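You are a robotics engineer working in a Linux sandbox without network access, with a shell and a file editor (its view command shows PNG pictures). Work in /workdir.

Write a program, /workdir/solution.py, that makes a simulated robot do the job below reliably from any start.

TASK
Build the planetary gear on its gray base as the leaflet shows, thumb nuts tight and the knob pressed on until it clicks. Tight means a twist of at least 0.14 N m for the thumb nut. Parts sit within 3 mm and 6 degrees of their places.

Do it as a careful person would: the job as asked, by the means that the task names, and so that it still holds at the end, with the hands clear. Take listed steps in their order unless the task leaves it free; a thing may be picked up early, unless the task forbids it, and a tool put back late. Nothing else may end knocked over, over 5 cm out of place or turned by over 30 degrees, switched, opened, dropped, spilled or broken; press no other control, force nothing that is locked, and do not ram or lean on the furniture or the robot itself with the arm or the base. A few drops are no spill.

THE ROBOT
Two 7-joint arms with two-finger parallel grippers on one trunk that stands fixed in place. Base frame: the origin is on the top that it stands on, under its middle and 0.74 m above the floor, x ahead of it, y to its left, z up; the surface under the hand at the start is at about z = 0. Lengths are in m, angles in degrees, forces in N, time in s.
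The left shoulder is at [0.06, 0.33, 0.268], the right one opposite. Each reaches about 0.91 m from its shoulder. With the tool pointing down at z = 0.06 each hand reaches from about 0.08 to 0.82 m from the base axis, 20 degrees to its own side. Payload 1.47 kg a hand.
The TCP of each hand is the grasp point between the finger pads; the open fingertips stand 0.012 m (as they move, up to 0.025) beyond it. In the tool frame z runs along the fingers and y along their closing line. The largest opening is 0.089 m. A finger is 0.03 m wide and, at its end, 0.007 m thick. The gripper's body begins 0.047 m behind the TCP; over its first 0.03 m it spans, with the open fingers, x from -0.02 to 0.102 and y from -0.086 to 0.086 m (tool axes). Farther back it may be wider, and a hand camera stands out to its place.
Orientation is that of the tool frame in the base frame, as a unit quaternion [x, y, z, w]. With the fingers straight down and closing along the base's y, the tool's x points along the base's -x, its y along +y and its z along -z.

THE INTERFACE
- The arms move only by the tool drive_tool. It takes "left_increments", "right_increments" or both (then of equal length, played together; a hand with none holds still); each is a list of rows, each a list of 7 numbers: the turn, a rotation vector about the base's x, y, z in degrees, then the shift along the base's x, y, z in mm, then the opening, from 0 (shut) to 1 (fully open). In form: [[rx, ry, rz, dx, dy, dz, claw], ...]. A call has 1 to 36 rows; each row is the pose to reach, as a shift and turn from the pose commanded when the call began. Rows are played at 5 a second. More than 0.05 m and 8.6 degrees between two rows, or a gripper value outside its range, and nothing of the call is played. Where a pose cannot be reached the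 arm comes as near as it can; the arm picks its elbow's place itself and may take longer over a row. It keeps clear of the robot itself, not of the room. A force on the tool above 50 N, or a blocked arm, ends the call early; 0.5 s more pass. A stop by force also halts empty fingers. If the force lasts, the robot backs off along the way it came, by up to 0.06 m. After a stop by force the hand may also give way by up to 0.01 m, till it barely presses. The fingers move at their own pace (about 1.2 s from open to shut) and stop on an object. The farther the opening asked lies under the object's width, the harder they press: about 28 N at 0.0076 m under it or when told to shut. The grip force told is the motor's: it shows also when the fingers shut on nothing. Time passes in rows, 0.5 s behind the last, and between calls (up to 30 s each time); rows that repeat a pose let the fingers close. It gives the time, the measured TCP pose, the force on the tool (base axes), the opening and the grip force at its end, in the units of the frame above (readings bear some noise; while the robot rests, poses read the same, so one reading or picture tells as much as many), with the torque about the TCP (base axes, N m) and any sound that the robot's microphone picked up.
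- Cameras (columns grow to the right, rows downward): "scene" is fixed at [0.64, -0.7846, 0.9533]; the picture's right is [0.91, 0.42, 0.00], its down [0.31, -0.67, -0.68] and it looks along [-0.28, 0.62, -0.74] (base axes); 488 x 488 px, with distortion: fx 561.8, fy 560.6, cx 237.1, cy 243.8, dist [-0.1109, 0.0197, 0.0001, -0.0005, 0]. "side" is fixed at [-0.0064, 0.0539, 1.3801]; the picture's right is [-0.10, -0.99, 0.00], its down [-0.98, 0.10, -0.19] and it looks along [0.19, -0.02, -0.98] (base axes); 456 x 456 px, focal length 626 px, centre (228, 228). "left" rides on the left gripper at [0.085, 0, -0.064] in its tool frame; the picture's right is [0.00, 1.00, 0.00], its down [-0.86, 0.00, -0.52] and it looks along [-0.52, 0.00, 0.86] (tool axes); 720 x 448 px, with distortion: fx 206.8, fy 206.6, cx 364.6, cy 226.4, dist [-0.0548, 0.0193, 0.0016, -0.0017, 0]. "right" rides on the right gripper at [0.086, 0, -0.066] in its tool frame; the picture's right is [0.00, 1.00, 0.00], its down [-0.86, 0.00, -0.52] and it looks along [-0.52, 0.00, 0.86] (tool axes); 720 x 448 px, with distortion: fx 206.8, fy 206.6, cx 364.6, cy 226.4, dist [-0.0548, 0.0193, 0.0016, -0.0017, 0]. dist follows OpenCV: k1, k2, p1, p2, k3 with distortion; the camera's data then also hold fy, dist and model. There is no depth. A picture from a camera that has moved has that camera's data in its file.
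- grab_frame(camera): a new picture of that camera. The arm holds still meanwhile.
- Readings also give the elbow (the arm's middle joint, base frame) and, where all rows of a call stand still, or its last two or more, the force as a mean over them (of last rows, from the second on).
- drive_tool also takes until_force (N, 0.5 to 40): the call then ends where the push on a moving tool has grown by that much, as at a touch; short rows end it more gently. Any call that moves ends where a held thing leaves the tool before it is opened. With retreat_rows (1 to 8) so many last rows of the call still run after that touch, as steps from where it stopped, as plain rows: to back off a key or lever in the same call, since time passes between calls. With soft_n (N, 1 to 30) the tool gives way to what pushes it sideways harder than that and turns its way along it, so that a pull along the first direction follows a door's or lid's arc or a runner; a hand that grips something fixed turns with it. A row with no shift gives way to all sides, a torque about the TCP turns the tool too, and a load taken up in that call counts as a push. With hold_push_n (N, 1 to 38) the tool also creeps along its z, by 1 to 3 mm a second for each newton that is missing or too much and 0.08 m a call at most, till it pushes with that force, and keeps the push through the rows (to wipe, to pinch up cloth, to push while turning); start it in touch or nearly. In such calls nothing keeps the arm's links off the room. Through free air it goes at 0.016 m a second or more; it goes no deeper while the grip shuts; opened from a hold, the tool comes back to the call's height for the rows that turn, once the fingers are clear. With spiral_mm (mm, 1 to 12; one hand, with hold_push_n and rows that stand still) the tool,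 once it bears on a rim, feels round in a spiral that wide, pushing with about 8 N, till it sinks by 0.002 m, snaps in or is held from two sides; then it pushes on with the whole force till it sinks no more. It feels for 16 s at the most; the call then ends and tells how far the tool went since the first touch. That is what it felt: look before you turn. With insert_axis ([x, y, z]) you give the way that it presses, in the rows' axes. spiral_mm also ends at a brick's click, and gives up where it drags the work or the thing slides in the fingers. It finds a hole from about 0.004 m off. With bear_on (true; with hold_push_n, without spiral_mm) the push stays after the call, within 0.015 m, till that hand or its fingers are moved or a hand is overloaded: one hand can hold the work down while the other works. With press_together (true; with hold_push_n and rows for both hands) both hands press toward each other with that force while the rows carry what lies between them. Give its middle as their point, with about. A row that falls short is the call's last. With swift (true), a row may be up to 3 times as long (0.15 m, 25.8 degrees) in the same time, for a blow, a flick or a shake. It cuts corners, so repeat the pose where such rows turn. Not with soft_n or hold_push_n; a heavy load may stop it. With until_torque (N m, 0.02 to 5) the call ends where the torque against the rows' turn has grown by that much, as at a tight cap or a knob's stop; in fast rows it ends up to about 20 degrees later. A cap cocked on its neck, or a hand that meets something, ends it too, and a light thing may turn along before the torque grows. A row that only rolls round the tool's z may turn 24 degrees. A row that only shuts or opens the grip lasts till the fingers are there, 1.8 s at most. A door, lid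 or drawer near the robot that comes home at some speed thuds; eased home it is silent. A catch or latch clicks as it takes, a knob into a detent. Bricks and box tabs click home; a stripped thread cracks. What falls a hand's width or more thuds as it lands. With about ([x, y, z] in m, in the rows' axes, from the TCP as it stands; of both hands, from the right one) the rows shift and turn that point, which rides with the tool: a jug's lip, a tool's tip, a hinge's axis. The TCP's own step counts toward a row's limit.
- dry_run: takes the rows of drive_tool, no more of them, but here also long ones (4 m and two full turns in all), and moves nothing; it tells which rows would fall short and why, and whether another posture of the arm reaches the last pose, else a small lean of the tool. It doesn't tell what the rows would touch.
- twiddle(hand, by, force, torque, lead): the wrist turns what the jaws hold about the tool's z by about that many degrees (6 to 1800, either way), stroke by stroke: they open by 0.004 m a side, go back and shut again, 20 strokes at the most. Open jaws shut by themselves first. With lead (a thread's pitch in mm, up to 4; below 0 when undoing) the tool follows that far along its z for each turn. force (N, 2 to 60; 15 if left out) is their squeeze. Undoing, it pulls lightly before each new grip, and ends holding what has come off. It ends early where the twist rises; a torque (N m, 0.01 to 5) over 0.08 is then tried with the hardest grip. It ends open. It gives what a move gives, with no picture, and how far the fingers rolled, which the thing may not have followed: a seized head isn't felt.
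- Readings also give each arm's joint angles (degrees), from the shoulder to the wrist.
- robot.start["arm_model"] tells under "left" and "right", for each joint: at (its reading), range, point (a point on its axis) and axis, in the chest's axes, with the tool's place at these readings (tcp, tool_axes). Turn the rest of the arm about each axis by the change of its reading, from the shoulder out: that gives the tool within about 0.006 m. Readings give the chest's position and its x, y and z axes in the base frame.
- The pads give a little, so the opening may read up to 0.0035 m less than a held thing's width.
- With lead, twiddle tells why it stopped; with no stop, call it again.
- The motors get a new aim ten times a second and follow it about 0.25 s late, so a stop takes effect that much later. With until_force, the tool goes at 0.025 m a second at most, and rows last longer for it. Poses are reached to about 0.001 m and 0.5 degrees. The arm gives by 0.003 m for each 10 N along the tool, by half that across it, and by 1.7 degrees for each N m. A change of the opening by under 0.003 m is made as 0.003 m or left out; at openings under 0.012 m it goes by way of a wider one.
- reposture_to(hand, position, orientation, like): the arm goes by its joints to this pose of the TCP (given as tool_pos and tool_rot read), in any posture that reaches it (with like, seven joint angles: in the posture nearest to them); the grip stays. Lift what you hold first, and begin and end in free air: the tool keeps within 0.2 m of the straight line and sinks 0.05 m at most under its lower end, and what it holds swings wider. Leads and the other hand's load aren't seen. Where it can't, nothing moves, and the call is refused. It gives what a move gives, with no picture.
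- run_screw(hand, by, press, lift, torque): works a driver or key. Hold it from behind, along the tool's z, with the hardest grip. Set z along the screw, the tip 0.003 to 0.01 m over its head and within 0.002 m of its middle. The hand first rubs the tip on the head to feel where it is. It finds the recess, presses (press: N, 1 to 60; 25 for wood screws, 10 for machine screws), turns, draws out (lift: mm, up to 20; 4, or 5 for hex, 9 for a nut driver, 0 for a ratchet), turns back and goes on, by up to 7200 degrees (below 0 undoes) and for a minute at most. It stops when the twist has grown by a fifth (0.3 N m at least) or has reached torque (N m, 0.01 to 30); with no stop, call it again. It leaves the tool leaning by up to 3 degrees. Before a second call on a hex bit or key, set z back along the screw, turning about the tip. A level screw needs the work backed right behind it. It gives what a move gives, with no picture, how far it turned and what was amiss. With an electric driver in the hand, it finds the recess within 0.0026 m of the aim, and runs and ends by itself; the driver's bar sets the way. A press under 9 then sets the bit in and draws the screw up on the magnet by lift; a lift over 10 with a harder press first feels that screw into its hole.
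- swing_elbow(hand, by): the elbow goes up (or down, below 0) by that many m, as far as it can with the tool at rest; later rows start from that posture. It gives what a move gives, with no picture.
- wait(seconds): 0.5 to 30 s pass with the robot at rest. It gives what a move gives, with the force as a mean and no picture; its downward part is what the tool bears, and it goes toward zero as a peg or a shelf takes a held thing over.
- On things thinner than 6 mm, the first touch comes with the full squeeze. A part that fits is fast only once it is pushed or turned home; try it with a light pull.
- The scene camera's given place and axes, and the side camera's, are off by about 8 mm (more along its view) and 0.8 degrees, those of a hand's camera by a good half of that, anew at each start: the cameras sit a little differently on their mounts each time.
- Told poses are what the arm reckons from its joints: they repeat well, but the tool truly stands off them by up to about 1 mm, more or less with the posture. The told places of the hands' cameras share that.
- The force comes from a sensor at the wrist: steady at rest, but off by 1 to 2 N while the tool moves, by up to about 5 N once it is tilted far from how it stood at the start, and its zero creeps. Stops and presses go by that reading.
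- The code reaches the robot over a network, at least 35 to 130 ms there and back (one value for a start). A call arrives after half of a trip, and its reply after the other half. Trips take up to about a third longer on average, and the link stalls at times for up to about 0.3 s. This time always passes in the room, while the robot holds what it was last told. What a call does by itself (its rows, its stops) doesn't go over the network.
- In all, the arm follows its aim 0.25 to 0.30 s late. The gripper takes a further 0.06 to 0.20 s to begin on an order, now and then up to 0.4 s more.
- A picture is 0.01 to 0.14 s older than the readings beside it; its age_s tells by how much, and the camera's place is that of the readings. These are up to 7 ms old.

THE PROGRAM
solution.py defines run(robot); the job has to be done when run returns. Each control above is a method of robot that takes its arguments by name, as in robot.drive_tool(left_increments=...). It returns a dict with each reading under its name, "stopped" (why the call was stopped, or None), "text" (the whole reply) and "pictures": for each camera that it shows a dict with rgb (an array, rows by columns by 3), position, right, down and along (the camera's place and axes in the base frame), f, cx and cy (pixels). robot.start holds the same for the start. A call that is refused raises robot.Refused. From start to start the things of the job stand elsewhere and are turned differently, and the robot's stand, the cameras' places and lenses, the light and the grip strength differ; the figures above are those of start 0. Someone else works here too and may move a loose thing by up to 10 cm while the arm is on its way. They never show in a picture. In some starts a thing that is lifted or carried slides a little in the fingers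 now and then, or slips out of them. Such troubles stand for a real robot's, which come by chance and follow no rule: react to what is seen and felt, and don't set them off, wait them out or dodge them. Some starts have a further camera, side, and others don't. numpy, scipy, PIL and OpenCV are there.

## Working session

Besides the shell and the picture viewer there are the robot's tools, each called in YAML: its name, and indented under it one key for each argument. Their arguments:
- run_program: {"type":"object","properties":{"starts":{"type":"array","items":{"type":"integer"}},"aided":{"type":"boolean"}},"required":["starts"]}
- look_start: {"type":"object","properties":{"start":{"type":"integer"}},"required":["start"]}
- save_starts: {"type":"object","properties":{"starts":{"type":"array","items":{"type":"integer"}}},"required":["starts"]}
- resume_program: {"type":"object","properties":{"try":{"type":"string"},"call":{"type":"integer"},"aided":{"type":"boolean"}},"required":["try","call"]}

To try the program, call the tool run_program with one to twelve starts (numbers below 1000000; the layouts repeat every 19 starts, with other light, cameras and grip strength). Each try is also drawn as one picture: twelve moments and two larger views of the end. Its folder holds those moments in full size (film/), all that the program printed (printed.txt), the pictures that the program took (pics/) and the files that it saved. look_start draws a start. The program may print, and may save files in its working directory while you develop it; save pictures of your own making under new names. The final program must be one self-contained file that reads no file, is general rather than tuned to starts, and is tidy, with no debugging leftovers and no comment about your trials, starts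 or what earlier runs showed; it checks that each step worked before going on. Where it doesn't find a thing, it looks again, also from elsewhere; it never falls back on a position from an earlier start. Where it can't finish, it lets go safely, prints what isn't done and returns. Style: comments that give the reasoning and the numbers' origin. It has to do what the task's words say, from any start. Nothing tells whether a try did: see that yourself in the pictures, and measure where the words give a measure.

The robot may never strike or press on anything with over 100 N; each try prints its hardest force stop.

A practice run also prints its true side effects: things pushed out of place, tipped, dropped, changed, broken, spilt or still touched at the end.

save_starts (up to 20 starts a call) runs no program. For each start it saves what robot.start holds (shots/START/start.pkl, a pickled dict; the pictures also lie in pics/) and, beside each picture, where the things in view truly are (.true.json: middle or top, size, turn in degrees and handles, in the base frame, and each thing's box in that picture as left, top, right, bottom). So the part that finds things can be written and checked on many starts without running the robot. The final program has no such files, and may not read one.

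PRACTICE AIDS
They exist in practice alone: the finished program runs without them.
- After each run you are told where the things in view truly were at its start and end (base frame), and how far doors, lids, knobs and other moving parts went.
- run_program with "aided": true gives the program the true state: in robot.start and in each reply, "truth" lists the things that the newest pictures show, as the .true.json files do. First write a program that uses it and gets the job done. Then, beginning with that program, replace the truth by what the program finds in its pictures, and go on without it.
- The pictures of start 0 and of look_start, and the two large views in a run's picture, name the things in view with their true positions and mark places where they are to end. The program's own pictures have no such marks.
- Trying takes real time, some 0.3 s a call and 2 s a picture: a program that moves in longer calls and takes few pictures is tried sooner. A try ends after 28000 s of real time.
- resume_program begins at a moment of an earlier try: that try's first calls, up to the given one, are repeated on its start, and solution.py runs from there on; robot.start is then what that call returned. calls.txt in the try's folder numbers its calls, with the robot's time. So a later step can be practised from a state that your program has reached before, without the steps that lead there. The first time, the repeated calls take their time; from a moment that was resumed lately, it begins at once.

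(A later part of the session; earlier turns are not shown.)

```bash
cd /workdir; cat src/e_shape.py
```

```text
# ---------------------------------------------------------------------------------------------
# The parts' shapes
# ---------------------------------------------------------------------------------------------

class Tier:
    """An upright prism between two heights, in mm.

    It is round, or has so many lobes, given as (angle, radius) from the middle of a lobe to the
    middle of the gap beside it.
    """

    def __init__(self, low, high, outline, lobes=0):
        self.low, self.high, self.lobes = low * MM, high * MM, lobes
        if lobes:
            half = np.array(outline, float)
            one = np.r_[half[:0:-1] * [-1, 1], half[:-1]]
            corners = np.concatenate([polar(one[:, 1], one[:, 0] + k * 360 / lobes) for k in range(lobes)])
        else:
            corners = polar(outline, np.arange(0, 360, 2))
        self.corners = np.r_[corners, corners[:1]] * MM
        self.lengths = np.r_[0, np.cumsum(np.linalg.norm(np.diff(self.corners, axis=0), axis=1))]
        xy = self.along(np.linspace(0, self.lengths[-1], 4000))
        self.radii = np.interp(np.arange(1441) / 4 - 180, np.degrees(np.arctan2(xy[:, 1], xy[:, 0])),
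                               np.hypot(*xy.T), period=360)
        self.radius = self.radii.max()

    def along(self, lengths):
        return np.stack([np.interp(lengths, self.lengths, c) for c in self.corners.T], -1)

    def edges(self, eye, spacing, hollow):
        """Its rims and the two upright lines where the sight from the eye grazes it, as (points, tangents)."""
        count = round(self.lengths[-1] / spacing)
        lengths = (np.arange(count) + 0.5) * self.lengths[-1] / count
        xy, ahead = self.along(lengths), self.along(lengths + 0.2 * MM) - self.along(lengths - 0.2 * MM)
        # The far rim of teeth lies in their shade and hardly shows.
        levels = (self.low, self.high) if self.lobes < 12 else (self.high if eye[2] > self.low else self.low,)
        edges = [(at(xy, z), at(unit(ahead), 0.0)) for z in levels]
        away, z = np.hypot(*eye[:2]), np.arange(self.low + spacing / 2, self.high, spacing)
        if not self.lobes and not hollow and away > max(2 * self.radius, 0.15 * abs(eye[2])):
            half = math.degrees(math.acos(self.radius / away))
            edges += [(at(polar(self.radius, bearing_of(eye) + side * half + 0 * z), z), np.tile(Z, (len(z), 1)))
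                      for side in (-1, 1)]
        return edges

    def holds(self, radius, angle, z, margin):
        edge = self.radii[(angle * 4 + 720.5).astype(int)] if self.lobes else self.radius
        return (radius < edge + margin) & (z > self.low - margin) & (z < self.high + margin)


def teeth(count, *flank):
    """A gear's outline for Tier, from the (radius, half width) of a tooth at its tip down to its root."""
    corners = [(math.degrees(math.asin(width / radius)), radius) for radius, width in flank]
    return [(0, flank[0][0]), *corners, (180 / count, flank[-1][0])], count


class Shape:
    """A kind of part, standing upright on its own origin.

    hollows are cut out of the tiers; marks are further circles (x, y, z, radius) that show on it.
    paint is a circle (radius, z) on which its colour shows, and colour the bounds of that colour
    against the table's, as (light, red, blue) in View.tone.
    """

    def __init__(self, name, paint, colour, tiers, hollows=(), marks=()):
        self.name, self.tiers, self.hollows, self.colour = name, tiers, hollows, np.array(colour).T
        self.radius, self.height = max(t.radius for t in tiers), max(t.high for t in tiers)
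        self.lobes = max(t.lobes for t in [*tiers, *hollows])
        self.period = 360 / (self.lobes or 1)
        self.spacing = float(np.clip(self.radius / 20, 0.8 * MM, 2 * MM))
        self.marks = [circle(r * MM, z * MM, round(6.3 * r * MM / self.spacing), np.array([x, y]) * MM)
                      for x, y, z, r in marks]
        self.paint = circle(paint[0] * MM, paint[1] * MM, 9)[0]
        self.posts = np.array([(0, 0, z, t.radius) for t in tiers
                               for z in np.linspace(t.low, t.high, 2 + int((t.high - t.low) / (12 * MM)))])
        grid = np.mgrid[-1:1:14j, -1:1:14j, 0.05:0.95:8j].reshape(3, -1).T * [self.radius, self.radius, self.height]
        self.flesh = grid[self.solid(grid)]     # points spread through it
        self.drawn = {}

    def solid(self, points):
        where = np.hypot(points[..., 0], points[..., 1]), np.degrees(np.arctan2(points[..., 1], points[..., 0])), points[..., 2]
        return (np.any([t.holds(*where, -0.1 * MM) for t in self.tiers], 0)
                & ~np.any([t.holds(*where, 0.1 * MM) for t in self.hollows], 0))

    def edges(self, eye):
        """Points and tangents of the edges that an eye sees, all in the part's own frame."""
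        edges = [edge for t in [*self.tiers, *self.hollows] for edge in t.edges(eye, self.spacing, t in self.hollows)]
        points, tangents = map(np.concatenate, zip(*edges, *self.marks))
        steps = np.r_[0.8 * MM, np.arange(2 * MM, 20 * MM + 1.2 * self.height, 2 * MM)]
        seen = ~self.solid(points[:, None] + unit(eye - points)[:, None] * steps[:, None]).any(1)
        return points[seen], tangents[seen]

    def sketches(self, sights):
        """48 of the edge points that show from far off, with their tangents, for some directions of sight.

        Like directions share one sketch, so which one belongs to each sight is given as well.
        """
        rough = np.round(sights * 4)
        codes, first, which = np.unique(rough @ [81, 9, 1], return_index=True, return_inverse=True)
        for code, sight in zip(codes, rough[first]):
            if code not in self.drawn:
                edges = np.array(self.edges(unit(sight) * 0.25 + Z * self.height / 2))
                self.drawn[code] = edges[:, np.linspace(0, edges.shape[1] - 1, 48).astype(int)]
        return np.array([self.drawn[code] for code in codes]), which

    def depth(self, rot):
        """How far the part, turned so, reaches below its origin."""
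        up = rot.apply(Z)[2]
        return max(t.radius * math.sqrt(max(1 - up * up, 0)) - z * up for t in self.tiers for z in (t.low, t.high))


def ring_of(radius, first, z, size):
    return [(*polar(radius / MM, first + k * 120), z, size) for k in range(3)]


# The sizes are measured in pictures and by the fingers' opening; the tooth counts are the leaflet's.
# The bounds of the colours are those seen under many lights, with a margin.
STEEL, IVORY = [(-1.2, 1), (-0.08, 0.08), (-0.16, 0.16)], [(-0.7, 0.7), (-0.03, 0.09), (-0.2, 0.02)]
BLACK, BRASS = [(-2.5, -0.3), (-0.1, 0.1), (-0.12, 0.2)], [(-1.6, 0.8), (-0.05, 0.45), (-1.3, -0.22)]
BEARING = Shape("bearing", (7.7, 11), [(-1.5, 0.4), (-0.4, 0.02), (0.1, 0.9)],
                [Tier(0, 11, 11)], [Tier(0, 11, 4)], [(0, 0, 11, 9), (0, 0, 11, 6.2)])
PIN = Shape("pin", (2, 46), STEEL, [Tier(0, 46, 4)])
BUSHING = Shape("bushing", (8, 4), BRASS, [Tier(0, 4, 10), Tier(4, 20, 6)], [Tier(0, 20, 4)])
PLANET = Shape("planet gear", (13, 12), IVORY,
               [Tier(0, 12, *teeth(15, (20.6, 0.55), (18.75, 1.45), (17, 1.9), (15.7, 1.9))), Tier(12, 20, 10)],
               [Tier(0, 20, 6.25)])
SUN = Shape("sun gear", (10, 22), STEEL,
            [Tier(0, 10, 4), Tier(10, 22, *teeth(12, (16.9, 0.55), (15, 1.45), (13.3, 1.9), (11.9, 1.9))),
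             Tier(22, 30, 8), Tier(30, 64, 4)])
RING = Shape("ring gear", (61, 18), [(-1.5, 0.3), (-0.7, -0.3), (0.5, 1.0)], [Tier(0, 18, 66)],
             [Tier(0, 16, *teeth(42, (54.8, 0.8), (52.5, 1.9), (50.4, 3.0))), Tier(16, 18, 56)])
SPACER = Shape("spacer", (5, 26), BLACK, [Tier(0, 26, 6.9)], [Tier(0, 26, 3.1)])
CARRIER = Shape("carrier", (27, 6), [(-1.7, 0.3), (0.6, 1.4), (-1.0, -0.3)],
                [Tier(0, 6, [(0, 41.9), (3, 41.8), (56, 48.9), (60, 49.1)], 3), Tier(6, 17, 13)], [Tier(0, 17, 4.5)],
                ring_of(PIN_CIRCLE, 0, 6, 4.5) + ring_of(STUD_CIRCLE, 60, 6, 3.5))
NUT = Shape("thumb nut", (7, 22), BRASS, [Tier(0, 3, 9.5), Tier(3, 11, 5.2), Tier(11, 22, 10.4)], [Tier(0, 22, 2.8)])
KNOB = Shape("knob", (10, 22), BLACK, [Tier(0, 6, 10.7), Tier(6, 22, [(0, 14.8), (3, 14.7), (12, 14.1), (15, 14)], 12)])
RACK = Shape("rack", (13, 20.5), [(-0.6, 0.7), (0.01, 0.08), (-0.2, -0.045)],
             [Tier(0, 20.5, [(0, 87.7), (14.08, 90.42), (90, 22)], 2)])
RACK_PINS = np.array([[x, 0, 6] for x in (-14.5, 25.5, 65.5)]) * MM
BASE = Shape("base", (0, 18), STEEL, [Tier(0, 18, [(0, 75), (40, 97.9), (45, 97.5)], 4)])
STUD = Shape("stud", (2, 39), STEEL, [Tier(0, 39, 2.9)])
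RING.posts = np.c_[polar(58, np.arange(0, 360, 10)), [(18, 8.5)] * 36] * MM
RACK.posts = np.array([(x, 0, 20.5, 24) for x in np.linspace(-72, 72, 9)]) * MM
BASE.posts = np.array([(0, 0, 18, 85)]) * MM
KINDS = [BEARING, BUSHING, PLANET, SUN, RING, SPACER, CARRIER, NUT, KNOB, RACK]


class Thing:
    """A part with its pose: the middle of its underside, and its turn. It stands among others that may hide it."""

    def __init__(self, shape, pos, rot, among=()):
        self.shape, self.pos, self.rot, self.among = shape, np.array(pos, float), rot, among
        self.merit = 0.0        # how well its edges showed
        self.rank = 1.0         # how far it is believed against another claim to its spot
        self.hole = None        # for a pin in the rack, which hole it is in

    @property
    def yaw(self):
        return bearing_of(self.rot.apply(X))

    @property
    def axis(self):
        return self.rot.apply(Z)

    @property
    def middle(self):
        return self.pos + self.axis * self.shape.height / 2

    @property
    def stands(self):
        """Whether it stands upright on the table."""
        return self.axis[2] > 0.9999 and abs(self.pos[2]) < MM

    def moved(self, by=0.0):
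        return Thing(self.shape, self.pos + by, self.rot, self.among)

    def within(self, pos, rot):
        """The same part in the frame that has this pose."""
        return Thing(self.shape, rot.inv().apply(self.pos - pos), rot.inv() * self.rot)

    def out_of(self, pos, rot):
        """The same part, so far given in the frame that has this pose, in the outer frame."""
        return Thing(self.shape, pos + rot.apply(self.pos), rot * self.rot)

    def posts(self):
        """Upright cylinders (x, y, radius, top) that enclose it."""
        points = self.pos + self.rot.apply(self.shape.posts[:, :3])
        radii = self.shape.posts[:, 3]
        return np.c_[points[:, :2], radii, points[:, 2] + radii * np.linalg.norm(self.axis[:2])]

    def clashes(self, other):
        """Whether it takes up much of the same room as another."""
        return any(b.shape.solid(b.rot.inv().apply(a.pos + a.rot.apply(a.shape.flesh) - b.pos)).mean() > 0.3
                   for a, b in ((self, other), (other, self)))

    def hides(self, points, eye):
        sights = points[:, None] + unit(eye - points)[:, None] * np.arange(1, 90, 2)[:, None] * MM - self.pos
        sights = sights @ self.rot.as_matrix()
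        inside = (np.abs(sights[..., :2]) < self.shape.radius).all(-1) & (sights[..., 2] < self.shape.height)
        inside[inside] = self.shape.solid(sights[inside])
        return inside.any(1)

    def edges(self, view):
        """Its edges that show in a picture: points, their pixels, the normals there, and their share of all."""
        points, tangents = self.shape.edges(self.rot.inv().apply(view.place - self.pos))
        points = self.pos + self.rot.apply(points)
        uv, normals = view.normals(points, self.rot.apply(tangents))
        seen = view.shows(uv)
        for other in self.among:
            if np.linalg.norm(other.pos - self.pos) < other.shape.radius + self.shape.radius + 60 * MM:
                seen[seen] = ~other.hides(points[seen], view.place)
        return points[seen], uv[seen], normals[seen], seen.mean()

    def fit(self, views, freedoms, reaches=(2.5, 1.5, 1.2)):
        """Moves the part so that its edges meet those of the pictures, and scores the match.

        freedoms are the motions allowed, as rows of a shift and a turn (rad) about the part's
        origin; the length of each says how far off the pose may be that way. reaches are the
        distances, in pixels, over which an edge is sought in each round.
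        """
        freedoms, moved = np.array(freedoms), np.zeros(len(freedoms))
        for reach in reaches:
            slopes, misses = [np.zeros((0, len(freedoms)))], [np.zeros(0)]
            for view in views:
                points, uv, normals, _ = self.edges(view)
                if len(uv):
                    edge, met = view.snap(uv, normals, reach)
                    met &= view.agreement(edge, normals) > 0.2
                    shifts = freedoms[:, None, :3] + np.cross(freedoms[:, None, 3:], points - self.pos)
                    slopes.append(((view.project(points + 0.01 * shifts) - uv) * normals).sum(2).T[met] * 100)
                    misses.append(((edge - uv) * normals).sum(1)[met])
            slopes, misses, step = np.concatenate(slopes), np.concatenate(misses), 0 * moved
            for scale in (reach, reach / 2, reach / 3):     # stray edges count for less and less
                weighted = slopes.T / (1 + ((slopes @ step - misses) / scale) ** 2)
                step = np.linalg.solve(weighted @ slopes + np.eye(len(step)), weighted @ misses - moved)
            moved += step
            self.pos = self.pos + (step @ freedoms)[:3]
            self.rot = Rotation.from_rotvec((step @ freedoms)[3:]) * self.rot
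        self.merit = self.score(views)
        return self

    def score(self, views):
        """From 0 on bare ground to 1 where every edge shows."""
        total, count = 0.0, 5
        for view in views:
            _, uv, normals, _ = self.edges(view)
            if len(uv):
                edge, met = view.snap(uv, normals, 1.2)
                total += (met * np.exp(-((edge - uv) ** 2).sum(1)) * np.maximum(view.agreement(edge, normals), 0)).sum()
                count += len(uv)
        return float(total / count)


def shift(direction, size):
    return np.r_[np.asarray(direction, float) * size, 0, 0, 0]


def turn(axis, angle):
    return np.r_[0, 0, 0, np.asarray(axis, float) * math.radians(angle)]


STEEPEST = 1.2      # tangent of the most slanting sight at which a part is still told well
ON_A_LEVEL = [shift(X, 3 * MM), shift(Y, 3 * MM), turn(Z, 5)]
ANYHOW = [shift(axis, 3 * MM) for axis in (X, Y, Z)] + [turn(axis, 8) for axis in (X, Y, Z)]


def spins(shape):
    """A part's turns about its axis, in steps that move its outline by about 2 mm, 4 mm for the largest."""
    steps = math.ceil(math.radians(shape.period) * min(shape.radius, 40 * MM) / (2 * MM)) if shape.lobes else 1
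    return [spin(k * shape.period / steps) for k in range(steps)]


def candidates(view, shape, rots, level, allowed, most=8):
    """Searches a picture for parts of one kind, turned in one of the ways rots, that rest at this level.

    All rots have the same tilt. allowed tells which places for a part's middle count.
    """
    stride = 4 if shape is RACK else 2
    half = Z * shape.height / 2
    pixels = np.argwhere(view.clear[::stride, ::stride])[:, ::-1] * stride
    middles = view.cast(pixels, level + shape.depth(rots[0]) + rots[0].apply(half)[2])
    sights = unit(view.place - middles)
    keep = (sights[:, 2] > math.cos(math.atan(STEEPEST))) & allowed(middles)
    # Most of the picture is ruled out by having no edges of the part's colour nearby.
    size = 2 * round(view.focal[0] * shape.radius / view.place[2]) + 7
    keep &= sample(cv2.blur(np.float32(view.coloured(shape.colour) * view.busy), (size, size)), pixels) > 0.05
    middles, sights = middles[keep], sights[keep]
    best, which = np.zeros(len(middles)), np.zeros(len(middles), int)
    for k, rot in enumerate(rots):
        if k == 0 or (rot.apply(Z) - rots[k - 1].apply(Z)).any():
            uv = view.project(middles[:, None] + rot.apply(shape.paint - half))
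            likely = np.flatnonzero(view.painted(uv, shape.colour) & (sample(view.busy, uv).mean(1) > 0.5))
        if len(likely):
            sketches, kind = shape.sketches(sights[likely] @ rot.as_matrix())
            sketches, places = sketches @ rot.as_matrix().T, likely
            for step in (6, 2, 1):      # a few of the points are enough to rule out most places
                points, tangents = sketches[:, :, step // 2::step][kind].transpose(1, 0, 2, 3)
                scores = view.agreement(*view.normals(middles[places, None] - rot.apply(half) + points, tangents)).mean(1)
                good = scores > 0.25 - 0.02 * (step - 1)
                places, kind, scores = places[good], kind[good], scores[good]
            which[places[scores > best[places]]] = k
            best[places] = np.maximum(best[places], scores)
    found = []
    while len(found) < most and best.max(initial=0) > 0.25:
        i = best.argmax()
        found.append(Thing(shape, middles[i] - rots[which[i]].apply(half), rots[which[i]]))
        found[-1].merit = best[i]
        best[np.linalg.norm(middles - middles[i], axis=1) < min(shape.radius, 20 * MM)] = 0
    return found


def tilted(shape, tilt):
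    """All turns of a part whose axis is tilted so far, in steps that move its outline by about 3 mm."""
    count = max(1, round(math.sin(math.radians(tilt)) * math.pi * max(shape.height, 2 * min(shape.radius, 20 * MM)) / (3 * MM)))
    return [Rotation.from_euler("ZY", [360 * k / count, tilt], degrees=True) * rot for k in range(count) for rot in spins(shape)]


def triangulate(thing, seer, views):
    """Slides a part along one view's line of sight to where the others agree best."""
    sight = seer.place - thing.middle
    shifts = np.outer(np.arange(-30, 31, 2) * MM, sight / sight[2])
    scores = np.zeros(len(shifts))
    for view in views:
        sketch = thing.shape.sketches(thing.rot.inv().apply(unit(view.place - thing.middle))[None])[0][0]
        points, tangents = sketch @ thing.rot.as_matrix().T
        uv, normals = view.normals(thing.pos + shifts[:, None] + points, tangents)
        scores += (view.agreement(uv, normals) * view.shows(uv)).mean(1) / len(views)
    scores[thing.pos[2] + shifts[:, 2] - thing.shape.depth(thing.rot) < -4 * MM] = -1
    thing.pos, thing.merit = thing.pos + shifts[scores.argmax()], scores.max()
    return thing
```

```bash
cd /workdir; cat src/g_cell.py
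```

```text
# ---------------------------------------------------------------------------------------------
# Getting about the table
# ---------------------------------------------------------------------------------------------

class Cell:
    """Both arms, the room round them and what is known to stand on the table."""

    def __init__(self, robot):
        self.robot = robot
        self.arms = self.left, self.right = Arm(robot, "left"), Arm(robot, "right")
        self.base = None        # (x, y) of the base's middle
        self.base_in_doubt = False
        self.things = []        # what stands loose on the table
        self.missed = []        # what no longer stands where it stood
        self.seated = []        # the parts built in, in the base's frame
        self.racked = [0, 1, 2]     # which of the rack's holes still have a pin

    def clearance(self, pos, rot, gap, but=None, loose=True):
        """How near the hand comes to anything when it is lowered to this pose."""
        balls = hand_balls(gap)
        p, r = pos + rot.apply(balls[:, :3]), balls[:, 3]
        # Seen from the base's middle, the leaflets stand 0.26 m ahead and lean back by 30 degrees.
        # This kit's is 0.43 m wide, the other kit's begins 0.52 m to the right; the wall runs 0.5 m to the left.
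        ahead, left = (p[:, :2] - self.base).T
        beside = np.minimum(np.abs(left) - 0.215, left + 0.52)
        leaflets = np.maximum((0.26 - ahead) * 0.866 + p[:, 2] * 0.5, beside) - r
        # Upright things as (x, y, radius, top): the table, the arms' columns and the mast with its clamp.
        posts = [(0, 0, 9, 0), *[(*arm.shoulder[:2], 0.06, 0.4) for arm in self.arms], (0, 0, 0.04, 2), (0.02, 0, 0.055, 0.11)]
        if loose:
            posts += [post for thing in self.things + self.built(self.left) if thing is not but for post in thing.posts()]
        x, y, radius, top = np.transpose(posts)[..., None]
        # Heights are known best, so room above a thing counts eightfold; the leaflets' place is
        # known to 40 mm only, so the distance from them counts for a sixth.
        room = np.maximum(np.hypot(p[:, 0] - x, p[:, 1] - y) - radius - r, 8 * (p[:, 2] - top - r))
        return float(min(room.min(), (0.5 - left - r).min(), leaflets.min() / 6))

    def built(self, arm):
        """The base with its studs and all that is built on it, where this arm reckons them to be."""
        studs = [Thing(STUD, at(xy, BASE_TOP), spin(0)) for xy in STUDS]
        return [arm.base] + [thing.out_of(arm.base.pos, arm.base.rot) for thing in studs + self.seated]

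    def way_is_free(self, arm, pos, rot):
        """Whether hand and elbow, on their arc round the shoulder, stay clear of leaflets and wall."""
        def state(p, r):
            b = arm.bearing(p)
            return np.array([arm.distance(p), b, p[2], (bearing_of(r.apply([0, 1, 0])) - 90 - b) % 360])

        way = [(at(arm.shoulder[:2] + polar(d, b), z), tool(b + turn))
               for d, b, z, turn in np.linspace(state(arm.aim, arm.aim_rot), state(pos, rot), 16)]
        room = [self.clearance(p, r, arm.aim_gap, loose=False) for p, r in way]
        bent = [arm.posture(p, tool(arm.bearing(p) + 180)) is None for p, _ in way]
        return min(room) >= min(7 * MM, room[0], room[-1]) - MM and any(bent) <= (bent[0] or bent[-1])

    def go(self, arm, pos, rot):
        """Takes a hand to a pose above all loose things. Gives whether it got there."""
        other = self.right if arm is self.left else self.left
        if not other.parked:
            self.park(other)
        return self.swing(arm, pos, rot)

    def swing(self, arm, pos, rot):
        def drawn_in(p, r):
            inner = arm.within_reach(np.minimum(p, at(self.base + [0.1, 0.25], 1.0)), 0.33)
            return inner, spin(arm.bearing(inner) - arm.bearing(p)) * r

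        arm.rise(min(TRAVEL_Z, pos[2]))
        if arm.posture(pos, rot) is None:
            return False
        stops = [(pos, rot)]
        if self.base is not None and not self.way_is_free(arm, pos, rot):
            stops = [drawn_in(arm.aim, arm.aim_rot), drawn_in(pos, rot)] + stops
        return [arm.travel(*stop) for stop in stops][-1]

    def park(self, arm):
        """Puts a hand high and to its own side, out of the other's way."""
        if self.base is None:
            y = 0.36 if arm is self.left else -0.42
        else:
            y = max(0.36, self.base[1] + 0.34) if arm is self.left else min(-0.42, self.base[1] - 0.7)
        pos = arm.within_reach(np.array([0.27, y, 0.38]))
        arm.parked = self.swing(arm, pos, tool(arm.bearing(pos) - 25 * arm.sign))

    def hover(self, arm, xy, z, yaw):
        """Goes as near to an upright pose as the arm allows, and takes a picture there."""
        pos = arm.within_reach(at(xy, z))
        for change in (0, 15, -30):     # the wrist has a blind sector of 14 degrees
            rot = tool(yaw + change)
            if (self.base is None or self.clearance(pos, rot, arm.aim_gap, loose=False) > 0) and self.go(arm, pos, rot):
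                return arm.view()
        return None

    def find_base(self):
        """Finds the base: in the first pictures, else from above the table."""
        best = max(find_square(View(self.robot.start["pictures"][arm.side], arm.mount)) for arm in self.arms)
        for arm, x, y in ((self.left, 0.36, 0.15), (self.left, 0.36, 0.34), (self.right, 0.36, -0.1),
                          (self.left, 0.48, 0.15), (self.right, 0.36, -0.35)):
            if best[0] > 0.85:
                break
            view = self.hover(arm, (x, y), 0.3, 0)
            best = max(best, find_square(view)) if view else best
        if best[0] < 0.7:
            raise Stuck("the base was not found")
        self.base = np.array(best[1:3])
        self.left.wall = self.base[1] + 0.49
        return best[1:]

    def calibrate(self, arm, guess):
        """Calibrates one hand's camera on the base. Gives whether it worked."""
        views = []
        for quarter in range(4):
            yaw = arm.bearing(self.base) + 45 + 90 * quarter
            # Two heights tell a tilted camera from a shifted one. At the lower one the open
            # fingers are still 19 mm above the tallest loose part, the sun.
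            for out, z in ((0.04, 0.15), (CAMERA_OUT, 0.095))[::1 if quarter % 2 == 0 else -1]:
                views.append(self.hover(arm, self.base + polar(out, yaw), z, yaw))
        views = [view for view in views if view]
        for depth in (0, -15 * MM, 15 * MM) if len(views) >= 4 else ():
            mount, base, met = calibrate(views, guess, depth)
            if met > 0.5:
                arm.mount, arm.base = mount, Thing(BASE, at(base, 0.0), spin(base[2]))
                return True
        return False

    def base_stands(self, arm, view):
        """Whether a picture shows the base where it was. One picture tells its place to about 1 mm."""
        seen = arm.base.moved().fit([view], ON_A_LEVEL, (5, 3, 1.5, 1.2))
        off = np.linalg.norm(seen.pos - arm.base.pos) + STUD_CIRCLE * (seen.rot * arm.base.rot.inv()).magnitude()
        self.based = off, seen.merit
        return seen.merit > 0.25 and off < 1.8 * MM

    def follow_base(self):
        """Measures the base's place anew; it stands loose, and the twist on a nut can shift it."""
        arm, views = self.look_round(self.base)
        was = arm.base
        now = was.moved().fit(views, ON_A_LEVEL, (8, 5, 3, 1.5, 1.2))
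        if now.merit < 0.3 and views:
            _, x, y, yaw = max(map(find_square, views))
            now = Thing(BASE, (x, y, 0), spin(was.yaw + wrap(yaw - was.yaw, 90))).fit(views, ON_A_LEVEL, (8, 5, 3, 1.5, 1.2))
        if now.merit < 0.3:
            raise Stuck("the base is no longer to be seen")
        for arm in self.arms:
            arm.base = Thing(BASE, arm.base.pos + now.pos - was.pos, spin(arm.base.yaw + now.yaw - was.yaw))
        self.base, self.base_in_doubt = self.left.base.pos[:2], False

    def on_table(self, places):
        """Which places lie beside the base and short of the table's far end."""
        local = self.left.base.rot.inv().apply(places - self.left.base.pos)
        return (np.abs(local[:, :2]).max(1) > BASE_HALF) & (places[:, 0] < self.base[0] + 0.42)

    def note(self, view, kinds):
        """Brings the list of loose things up to date with a picture."""
        def slant(thing):
            return np.linalg.norm((thing.pos - view.place)[:2]) / view.place[2]

        old = [thing for thing in self.things if thing.shape in kinds and thing.stands and slant(thing) < STEEPEST]
        found = [thing.fit([view], ON_A_LEVEL, (6, 4, 1.5, 1.2) if shape is RACK else (3, 2, 1.5, 1.2))
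                 for shape in kinds for thing in candidates(view, shape, spins(shape), 0.0, self.on_table)]
        anew = [Thing(thing.shape, thing.pos, thing.rot).fit([view], ON_A_LEVEL, (5, 3, 1.5, 1.2)) for thing in old]
        found = [thing for thing in found + anew if thing.merit > LEAST_MERIT[thing.shape] and thing.edges(view)[3] > 0.45]
        for thing in found:     # a slanting or partial sight is less sure
            thing.rank = thing.merit - LEAST_MERIT[thing.shape] - 0.2 * slant(thing) - 0.3 * (1 - thing.edges(view)[3])
        # What is in plain view goes by this picture alone, unless it shows faintly, as in the hand's shadow.
        gone = [thing for thing, now in zip(old, anew) if slant(thing) < 0.7 and thing.edges(view)[3] > 0.9
                and not FAINT < now.merit / LEAST_MERIT[thing.shape] <= 1]
        kept = [thing for thing in self.things if thing.hole is None and thing not in gone]
        # Of all that claim one spot, the best seen is believed.
        self.things = []
        for thing in sorted(found + kept, key=lambda thing: -thing.rank):
            if not any(overlap(thing, other) for other in self.things):
                self.things.append(thing)
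        self.missed += [thing for thing in gone if not any(overlap(thing, other) for other in self.things)]
        racks = [thing for thing in self.things if thing.shape is RACK]
        for rack in racks[:1]:
            if rack in found:
                rack.rot = max((rack.rot, spin(180) * rack.rot),
                               key=lambda rot: sum(pin.score([view]) for pin in self.pins(Thing(RACK, rack.pos, rot))))
            self.things += self.pins(rack)

    def pins(self, rack):
        pins = [Thing(PIN, rack.pos + rack.rot.apply(RACK_PINS[hole]), rack.rot, [rack]) for hole in self.racked]
        for pin, hole in zip(pins, self.racked):
            pin.hole, pin.rank = hole, 0.0
        return pins

    def spots(self, shift=0.0):
        """Places that cover the table round the base, each with the arm that looks there."""
        places = [(x + shift, self.base[1] + y + shift) for k, y in enumerate((-0.41, -0.19, 0.03, 0.25))
                  for x in (0.185, 0.345, 0.5)[::-1 if k % 2 else 1]]
        return sorted(places, key=lambda xy: self.looker(xy) is self.left)

    def looker(self, xy):
        return self.left if self.left.distance(xy) < 0.62 and xy[1] > -0.15 else self.right

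    def survey(self, shift=0.0):
        for xy in self.spots(shift):
            view = self.hover(self.looker(xy), xy, 0.15, 0)
            if view:
                self.note(view, KINDS)

    def look_round(self, xy):
        """Pictures of a place from four sides, and the arm that took them."""
        arm = self.looker(xy)
        views = [self.hover(arm, xy, TRAVEL_Z, arm.bearing(xy) + turn) for turn in (45, 135, 225, 315)]
        return arm, [view for view in views if view]

    def search(self, shape, xy, arm, views, guesses=()):
        """Seeks a part that may lie anyhow near a place. Gives it or None. guesses are further poses to try."""
        def near(places):
            return np.linalg.norm(places[:, :2] - xy, axis=1) < 0.14

        def on_base(places):
            return near(places) & (np.linalg.norm(places[:, :2] - self.base, axis=1) < 0.1)

        known = self.things + self.built(arm)
        any_tilt = (0, 12, 24) if shape in (RING, CARRIER) else np.arange(0, 91 if shape in EITHER_WAY else 181, 22.5)
        on_table = [(0.0, tilt, near) for tilt in RESTS[shape]]
        on_others = [(level, tilt, on_base) for level in (BASE_TOP, 45 * MM) for tilt in any_tilt]
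        found = []
        for rests in (on_table, on_others):
            rough = [triangulate(thing, view, views) for view in views for level, tilt, allowed in rests
                     for thing in candidates(view, shape, tilted(shape, tilt), level, allowed, 6)]
            rough = [thing for thing in rough if not any(thing.clashes(other) for other in known)]
            for thing in [*guesses, *sorted(rough, key=lambda thing: -thing.merit)[:12]]:
                thing.among = known
                thing.fit(views, ANYHOW, (4, 3, 2, 1.5, 1.2))
                if thing in guesses or not any(thing.clashes(other) for other in known):
                    found.append(thing)
            best, guesses = max(found, key=lambda thing: thing.merit, default=None), ()
            if best and best.merit > LEAST_MERIT[shape] + 0.1:
                break
        return best


# Below these scores an outline is taken for chance. Teeth and bare steel show less clearly than the rest.
LEAST_MERIT = {BEARING: 0.37, PIN: 0.2, BUSHING: 0.38, PLANET: 0.32, SUN: 0.32, RING: 0.33, SPACER: 0.5,
               CARRIER: 0.38, NUT: 0.46, KNOB: 0.48, RACK: 0.55}


FAINT = 0.6     # this share of the least score will do for a part that is expected at a place
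# The tilts of its axis at which a part can rest on the table, from its sizes.
RESTS = {BEARING: (0, 90), PIN: (0, 90), BUSHING: (0, 104, 180), PLANET: (0, 90, 143, 180), SUN: (0, 38, 107),
         RING: (0,), SPACER: (0, 90), CARRIER: (0,), NUT: (0, 86, 180), KNOB: (0, 90, 180)}
EITHER_WAY = (BEARING, PIN, SPACER)     # both ends of these are alike


def overlap(one, other):
    a, b = one.posts(), other.posts()
    return (np.linalg.norm(a[:, None, :2] - b[:, :2], axis=2) < 0.7 * (a[:, None, 2] + b[:, 2])).any()
```

```bash
cd /workdir; cat src/h_job.py
```

```text
# ---------------------------------------------------------------------------------------------
# Taking parts and setting them down
# ---------------------------------------------------------------------------------------------

Handling = namedtuple("Handling", "tip width entry release seat")
# In mm: how high the fingertips hold a part and how wide it is there; then the heights of its
# underside where it first meets the gear, where the fingers let go, and where it belongs.
# Parts are held as deep as the gear leaves room for, so that a slide doesn't lose them at once.
HANDLING = {shape: Handling(*np.array(sizes) * MM) for shape, sizes in {
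    BEARING: (5.5, 22, 18, 13.3, 11.5), PIN: (17, 8, 18, 6, 6), BUSHING: (6, 12, 52, 18, 18),
    PLANET: (13.5, 20, 52, 22, 22), SUN: (32, 8, 24, 12, 12), RING: (7, 17, 34, 27.5, 18),
    SPACER: (3, 14, 57, 35, 18), CARRIER: (8, 26, 76, 44, 44), NUT: (14, 21, 56.3, 56.3, 50),
    KNOB: (13, 29.3, 76, 66, 64)}.items()}
CARRY_Z = 0.16      # TCP height with a part: even the sun, slid to the fingertips, then clears the studs
PAD_ENDS = np.array([[-15 * MM, 0, TIP], [15 * MM, 0, TIP]])


def leans_for(thing):
    """The leans of the hand with which a part may be taken, in groups from the best to the worst."""
    if thing.axis[2] > 0.75:
        return (0,), (15, -15), (30, -30)
    # The hand can lean from -40 to 55 degrees on the table, so one grip can turn a part by a quarter.
    return ((55, 45), (0, 20)) if thing.axis[2] > -0.75 else ((-30,), (0,))


def opening_for(thing):
    return (HANDLING[thing.shape].width if thing.axis[2] > 0.75 else 2 * thing.shape.radius) + 14 * MM


def grips(thing, lean):
    """The ways to take a part with the hand leaning so, each as the part's pose in the tool frame."""
    shape, side = thing.shape, -np.sign(lean)
    if thing.axis[2] > 0.75:
        # A leaning pad holds near its lower corner, so that the corner needs no room below the hold.
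        hold = np.array([side * 11 * MM, 0, TIP])
        z = HANDLING[shape].tip + 4 * MM * abs(math.sin(math.radians(lean)))
        if shape is RING:   # by its wall, at a gap: the inner pad then rests evenly on two teeth
            ways = [(polar(57.5 * MM, a), a + quarter) for a in np.arange(42) * shape.period for quarter in (-90, 90)]
        else:
            # The hand comes straight down, so the pads have to pass a tipped part on both sides.
            up = thing.rot.inv().apply(Z)
            ways = [((0, 0), bearing_of(up) + a) for a in range(0, 360, 15)
                    if abs(np.hypot(*up[:2]) * math.sin(math.radians(a))) * (shape.height - z) < 3 * MM]
        part = Thing(shape, (0, 0, 0), spin(0))
        return [part.within(at(xy, z) - tool(yaw, lean).apply(hold), tool(yaw, lean)) for xy, yaw in ways]
    # A fallen part is taken from its top end, with the pad's lower corner at 4/5 of its length:
    # the other corner then stays off the table when it is stood up.
    if thing.axis[2] > -0.75:
        yaws, hold = bearing_of(thing.axis) + np.array([0, 180] if lean < 30 else [0]), np.array([side * 15 * MM, 0, TIP])
    else:
        yaws, hold = range(0, 360, 15), Z * TIP
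    point = thing.pos + thing.axis * 0.8 * shape.height
    ways = []
    for lowest in {max(thing.pos[2] - shape.depth(thing.rot) + 1.5 * MM, point[2] - deep, 1.5 * MM) for deep in (12 * MM, 3 * MM)}:
        for rot in (tool(yaw, lean) for yaw in yaws):
            ways.append((-lowest, thing.within(at(point - rot.apply(hold), lowest - rot.apply(PAD_ENDS)[:, 2].min()), rot)))
    return [way for _, way in sorted(ways, key=lambda way: -way[0])]


def tool_for(held, pos, rot):
    """The pose of the tool that puts a held part at this pose."""
    turned = rot * held.rot.inv()
    return pos - turned.apply(held.pos), turned


class Porter(Cell):
    """Takes loose parts, carries them and sets them down."""

    def __init__(self, robot):
        super().__init__(robot)
        self.tries = 0      # failed attempts at the present step

    def best(self, arm, ways, gap, but=None):
        """Of several (held part, its pos, its rot), the one with the most room for the hand, or None.

        Among equally roomy ones the wrist stays mid-range; after a setback another one is favoured.
        """
        rated = []
        for way in ways:
            pos, rot = tool_for(*way)
            off = wrap(bearing_of(rot.apply(Y)) - 90 - arm.bearing(pos) - 180 - (0, 70, -70, 130, -130)[self.tries % 5])
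            rated.append((min(self.clearance(pos, rot, gap, but), 8 * MM) - abs(off) * 0.015 * MM, pos, rot, way))
        for merit, pos, rot, way in sorted(rated, key=lambda entry: -round(entry[0], 6)):
            if merit > -5 * MM and all(arm.posture(at(pos, z), spin(a) * rot) is not None
                                       for z, a in ((pos[2], -5), (CARRY_Z, 5))):
                return way
        return None

    def way_to_take(self, arm, thing, lean, near=None):
        """The best way to take a part with this lean, or None; with near, one close to that pose of the tool."""
        ends = [thing]
        if thing.shape in EITHER_WAY and thing.axis[2] < 0.3:
            ends.append(Thing(thing.shape, thing.pos + thing.axis * thing.shape.height, thing.rot * tool(0)))
        ways = [(held, end.pos, end.rot) for end in ends for held in grips(end, lean)]
        if near:
            poses = [tool_for(*way) for way in ways]
            ways = [way for way, (pos, rot) in zip(ways, poses)
                    if np.linalg.norm((pos - near[0])[:2]) < 25 * MM and (rot * near[1].inv()).magnitude() < 0.3]
        return self.best(arm, ways, opening_for(thing), thing)

    def approach(self, thing):
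        """Brings a hand over a loose part, the left one if it will do. Gives the arm, its lean and the way to take it."""
        for leans in leans_for(thing):
            for arm in self.arms:
                for lean in leans:
                    way = self.way_to_take(arm, thing, lean)
                    if way and self.go(arm, at(tool_for(*way)[0], TRAVEL_Z), tool_for(*way)[1]):
                        return arm, lean, way
        self.things.remove(thing)
        raise Setback("no hand can get at it")

    def known(self, shape, near=None):
        """The loose part of a kind that is surest, or the one at a place."""
        things = [thing for thing in self.things if thing.shape is shape]
        if near is not None:
            things = [thing for thing in things if np.linalg.norm((thing.pos - near)[:2]) < 12 * MM]
        return max(things, key=lambda thing: thing.rank, default=None)

    def take(self, thing):
        """Closes a hand on a loose part. Gives the arm that holds it."""
        shape = thing.shape
        arm, lean, way = self.approach(thing)
        if thing.stands or thing.hole is not None:
            # Things may have been moved meanwhile, so the part and its neighbours are looked for anew.
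            self.note(arm.view(), KINDS)
            thing = self.known(shape, thing.pos)
            way = thing and self.way_to_take(arm, thing, lean, tool_for(*way))
            if not way:
                raise Setback("things no longer stand where they were seen")
        # A last look with the fingertips 15 mm above the part.
        held, opening = way[0], opening_for(thing)
        pos, rot = tool_for(*way)
        above = thing.posts()[:, 3].max() + 15 * MM - (pos + rot.apply(PAD_ENDS))[:, 2].min()
        if arm.drive(pos + Z * above, rot, opening, step=0.005, rest=2, until_force=5):
            raise Setback("the hand met something on its way down")
        seen = Thing(shape, way[1], way[2], thing.among).fit([arm.view()], ON_A_LEVEL)
        if seen.merit < FAINT * LEAST_MERIT[shape] or np.linalg.norm(seen.middle - thing.middle) > 4 * MM:
            self.things.remove(thing)
            raise Lost("it is no longer where it was seen", thing.pos)
        pos, rot = tool_for(held, seen.pos, seen.rot)
        arm.steer(pos, rot, step=0.005, until_force=5)
        if np.linalg.norm(arm.pos - pos) > 3.5 * MM:
            raise Setback("the fingers didn't get down beside it")
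        arm.drive(gap=0.0)
        self.things.remove(thing)
        if abs(arm.gap - HANDLING[shape].width) > 2.5 * MM if thing.stands else arm.gap < 4 * MM:
            arm.drive(gap=opening)
            raise Lost("the fingers didn't close on it", thing.pos)
        if thing.hole is not None:
            self.racked.remove(thing.hole)
        # The pads have centred it between them; along them it is where it stood.
        arm.held = seen.within(arm.pos, arm.rot)
        arm.held.pos[1] = held.pos[1]
        return arm

    def lift(self, arm):
        """Slowly at first, as the part may stand in a hole or between others."""
        arm.rise(min(arm.aim[2] + 20 * MM, CARRY_Z), step=0.005)
        arm.rise(CARRY_Z, step=0.02)

    def inspect(self, arm):
        """Looks whether the held part has slid up or down in the fingers, and where it now is. Gives the picture."""
        view, thing = arm.view(), arm.load
        thing.among = self.built(arm)[1:]
        x, y, z = arm.rot.as_matrix().T
        if thing.shape is RING:     # held at its rim, it also turns in the fingers
            freedoms = [shift(x, 2 * MM), shift(y, 0.5 * MM), shift(Z, 2 * MM), turn(Z, 3), turn(x, 1), turn(y, 3)]
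        else:
            freedoms = [shift(x, 0.2 * MM), shift(y, 0.2 * MM), shift(Z, 2 * MM), turn(Z, 0.5)]
        depth = thing.shape.height - HANDLING[thing.shape].tip
        same = thing.moved().fit([view], freedoms, (4, 3, 2, 1.5, 1.2) if thing.shape is RING else (2, 1.5, 1.2))
        slid = max((thing.moved(-Z * s).fit([view], freedoms) for s in np.arange(-8 * MM, depth, 3 * MM)),
                   key=lambda other: other.merit)
        self.seen = same, slid
        # Little of a part shows between the black pads, so a slide is believed only where it is plain.
        if slid.merit > max(same.merit + 0.15, 0.33) and abs(slid.pos[2] - thing.pos[2]) > 3 * MM:
            arm.held = slid.within(arm.pos, arm.rot)
        elif thing.shape is RING:
            arm.held = same.within(arm.pos, arm.rot)
        return view

    def bring(self, arm, pos, rots):
        """Carries the held part to above a place, in the turn that leaves the hand most room. Gives that turn, or None."""
        way = self.best(arm, [(arm.held, pos, rot) for rot in rots], arm.gap + 7 * MM)
        return way[2] if way and self.go(arm, at(tool_for(*way)[0], CARRY_Z), tool_for(*way)[1]) else None

    def lower(self, arm, pos, rot, **options):
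        """Steers the held part to a pose. Gives the reason of a stop, or None."""
        return arm.steer(*tool_for(arm.held, pos, rot), **options)

    def let_go(self, arm):
        """Opens the fingers a little and draws them up, clear of the part."""
        arm.held = None
        arm.drive(gap=arm.gap + 7 * MM)
        arm.rise(arm.aim[2] + 45 * MM, step=0.01)

    def set_down(self, arm):
        """Puts the held part on free table where the left hand can take it well: upright, else on its side."""
        held, shape = arm.held, arm.held.shape
        lean = math.degrees(math.atan2(held.axis[0], -held.axis[2]))
        # A squat part that is let go at up to 25 degrees comes to stand by itself.
        upright = -65 < lean < 80
        lean = float(np.clip(lean if upright else lean - math.copysign(90, lean), -40, 55))
        rots = [tool(yaw, lean) * held.rot for yaw in range(0, 360, 30)]
        z = max(shape.depth(rots[0]), MM - tool(0, lean).apply(PAD_ENDS - held.pos)[:, 2].min())
        posts = np.concatenate([thing.posts() for thing in self.things + self.built(arm)])
        # The other kit begins 0.45 m to the right of the base.
        places = [np.array([x, y]) for x in np.arange(0.2, 0.5, 0.02)
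                  for y in np.arange(max(-0.14, self.base[1] - 0.34), self.base[1] + 0.3, 0.02)]
        room = [(np.linalg.norm(posts[:, :2] - xy, axis=1) - posts[:, 2]).min() for xy in places]
        for k in np.argsort(room)[::-1]:
            pos = at(places[k], z)
            if room[k] < shape.radius + 10 * MM:
                break
            if not 0.3 < self.left.distance(pos) < 0.58:
                continue
            if upright:
                handy = rots if self.way_to_take(self.left, Thing(shape, at(pos, 0.0), spin(0)), 0) else []
            else:
                handy = [rot for rot in rots if self.way_to_take(self.left, Thing(shape, pos, rot), 55)]
            rot = self.bring(arm, pos, handy)
            if rot is not None:
                self.lower(arm, pos + Z * 30 * MM, rot, step=0.02)
                self.lower(arm, pos - Z * 12 * MM, rot, step=0.002, until_force=2)
                thing = arm.load
                self.let_go(arm)
                return thing
        raise Stuck("there is no free place to set a part down")
```

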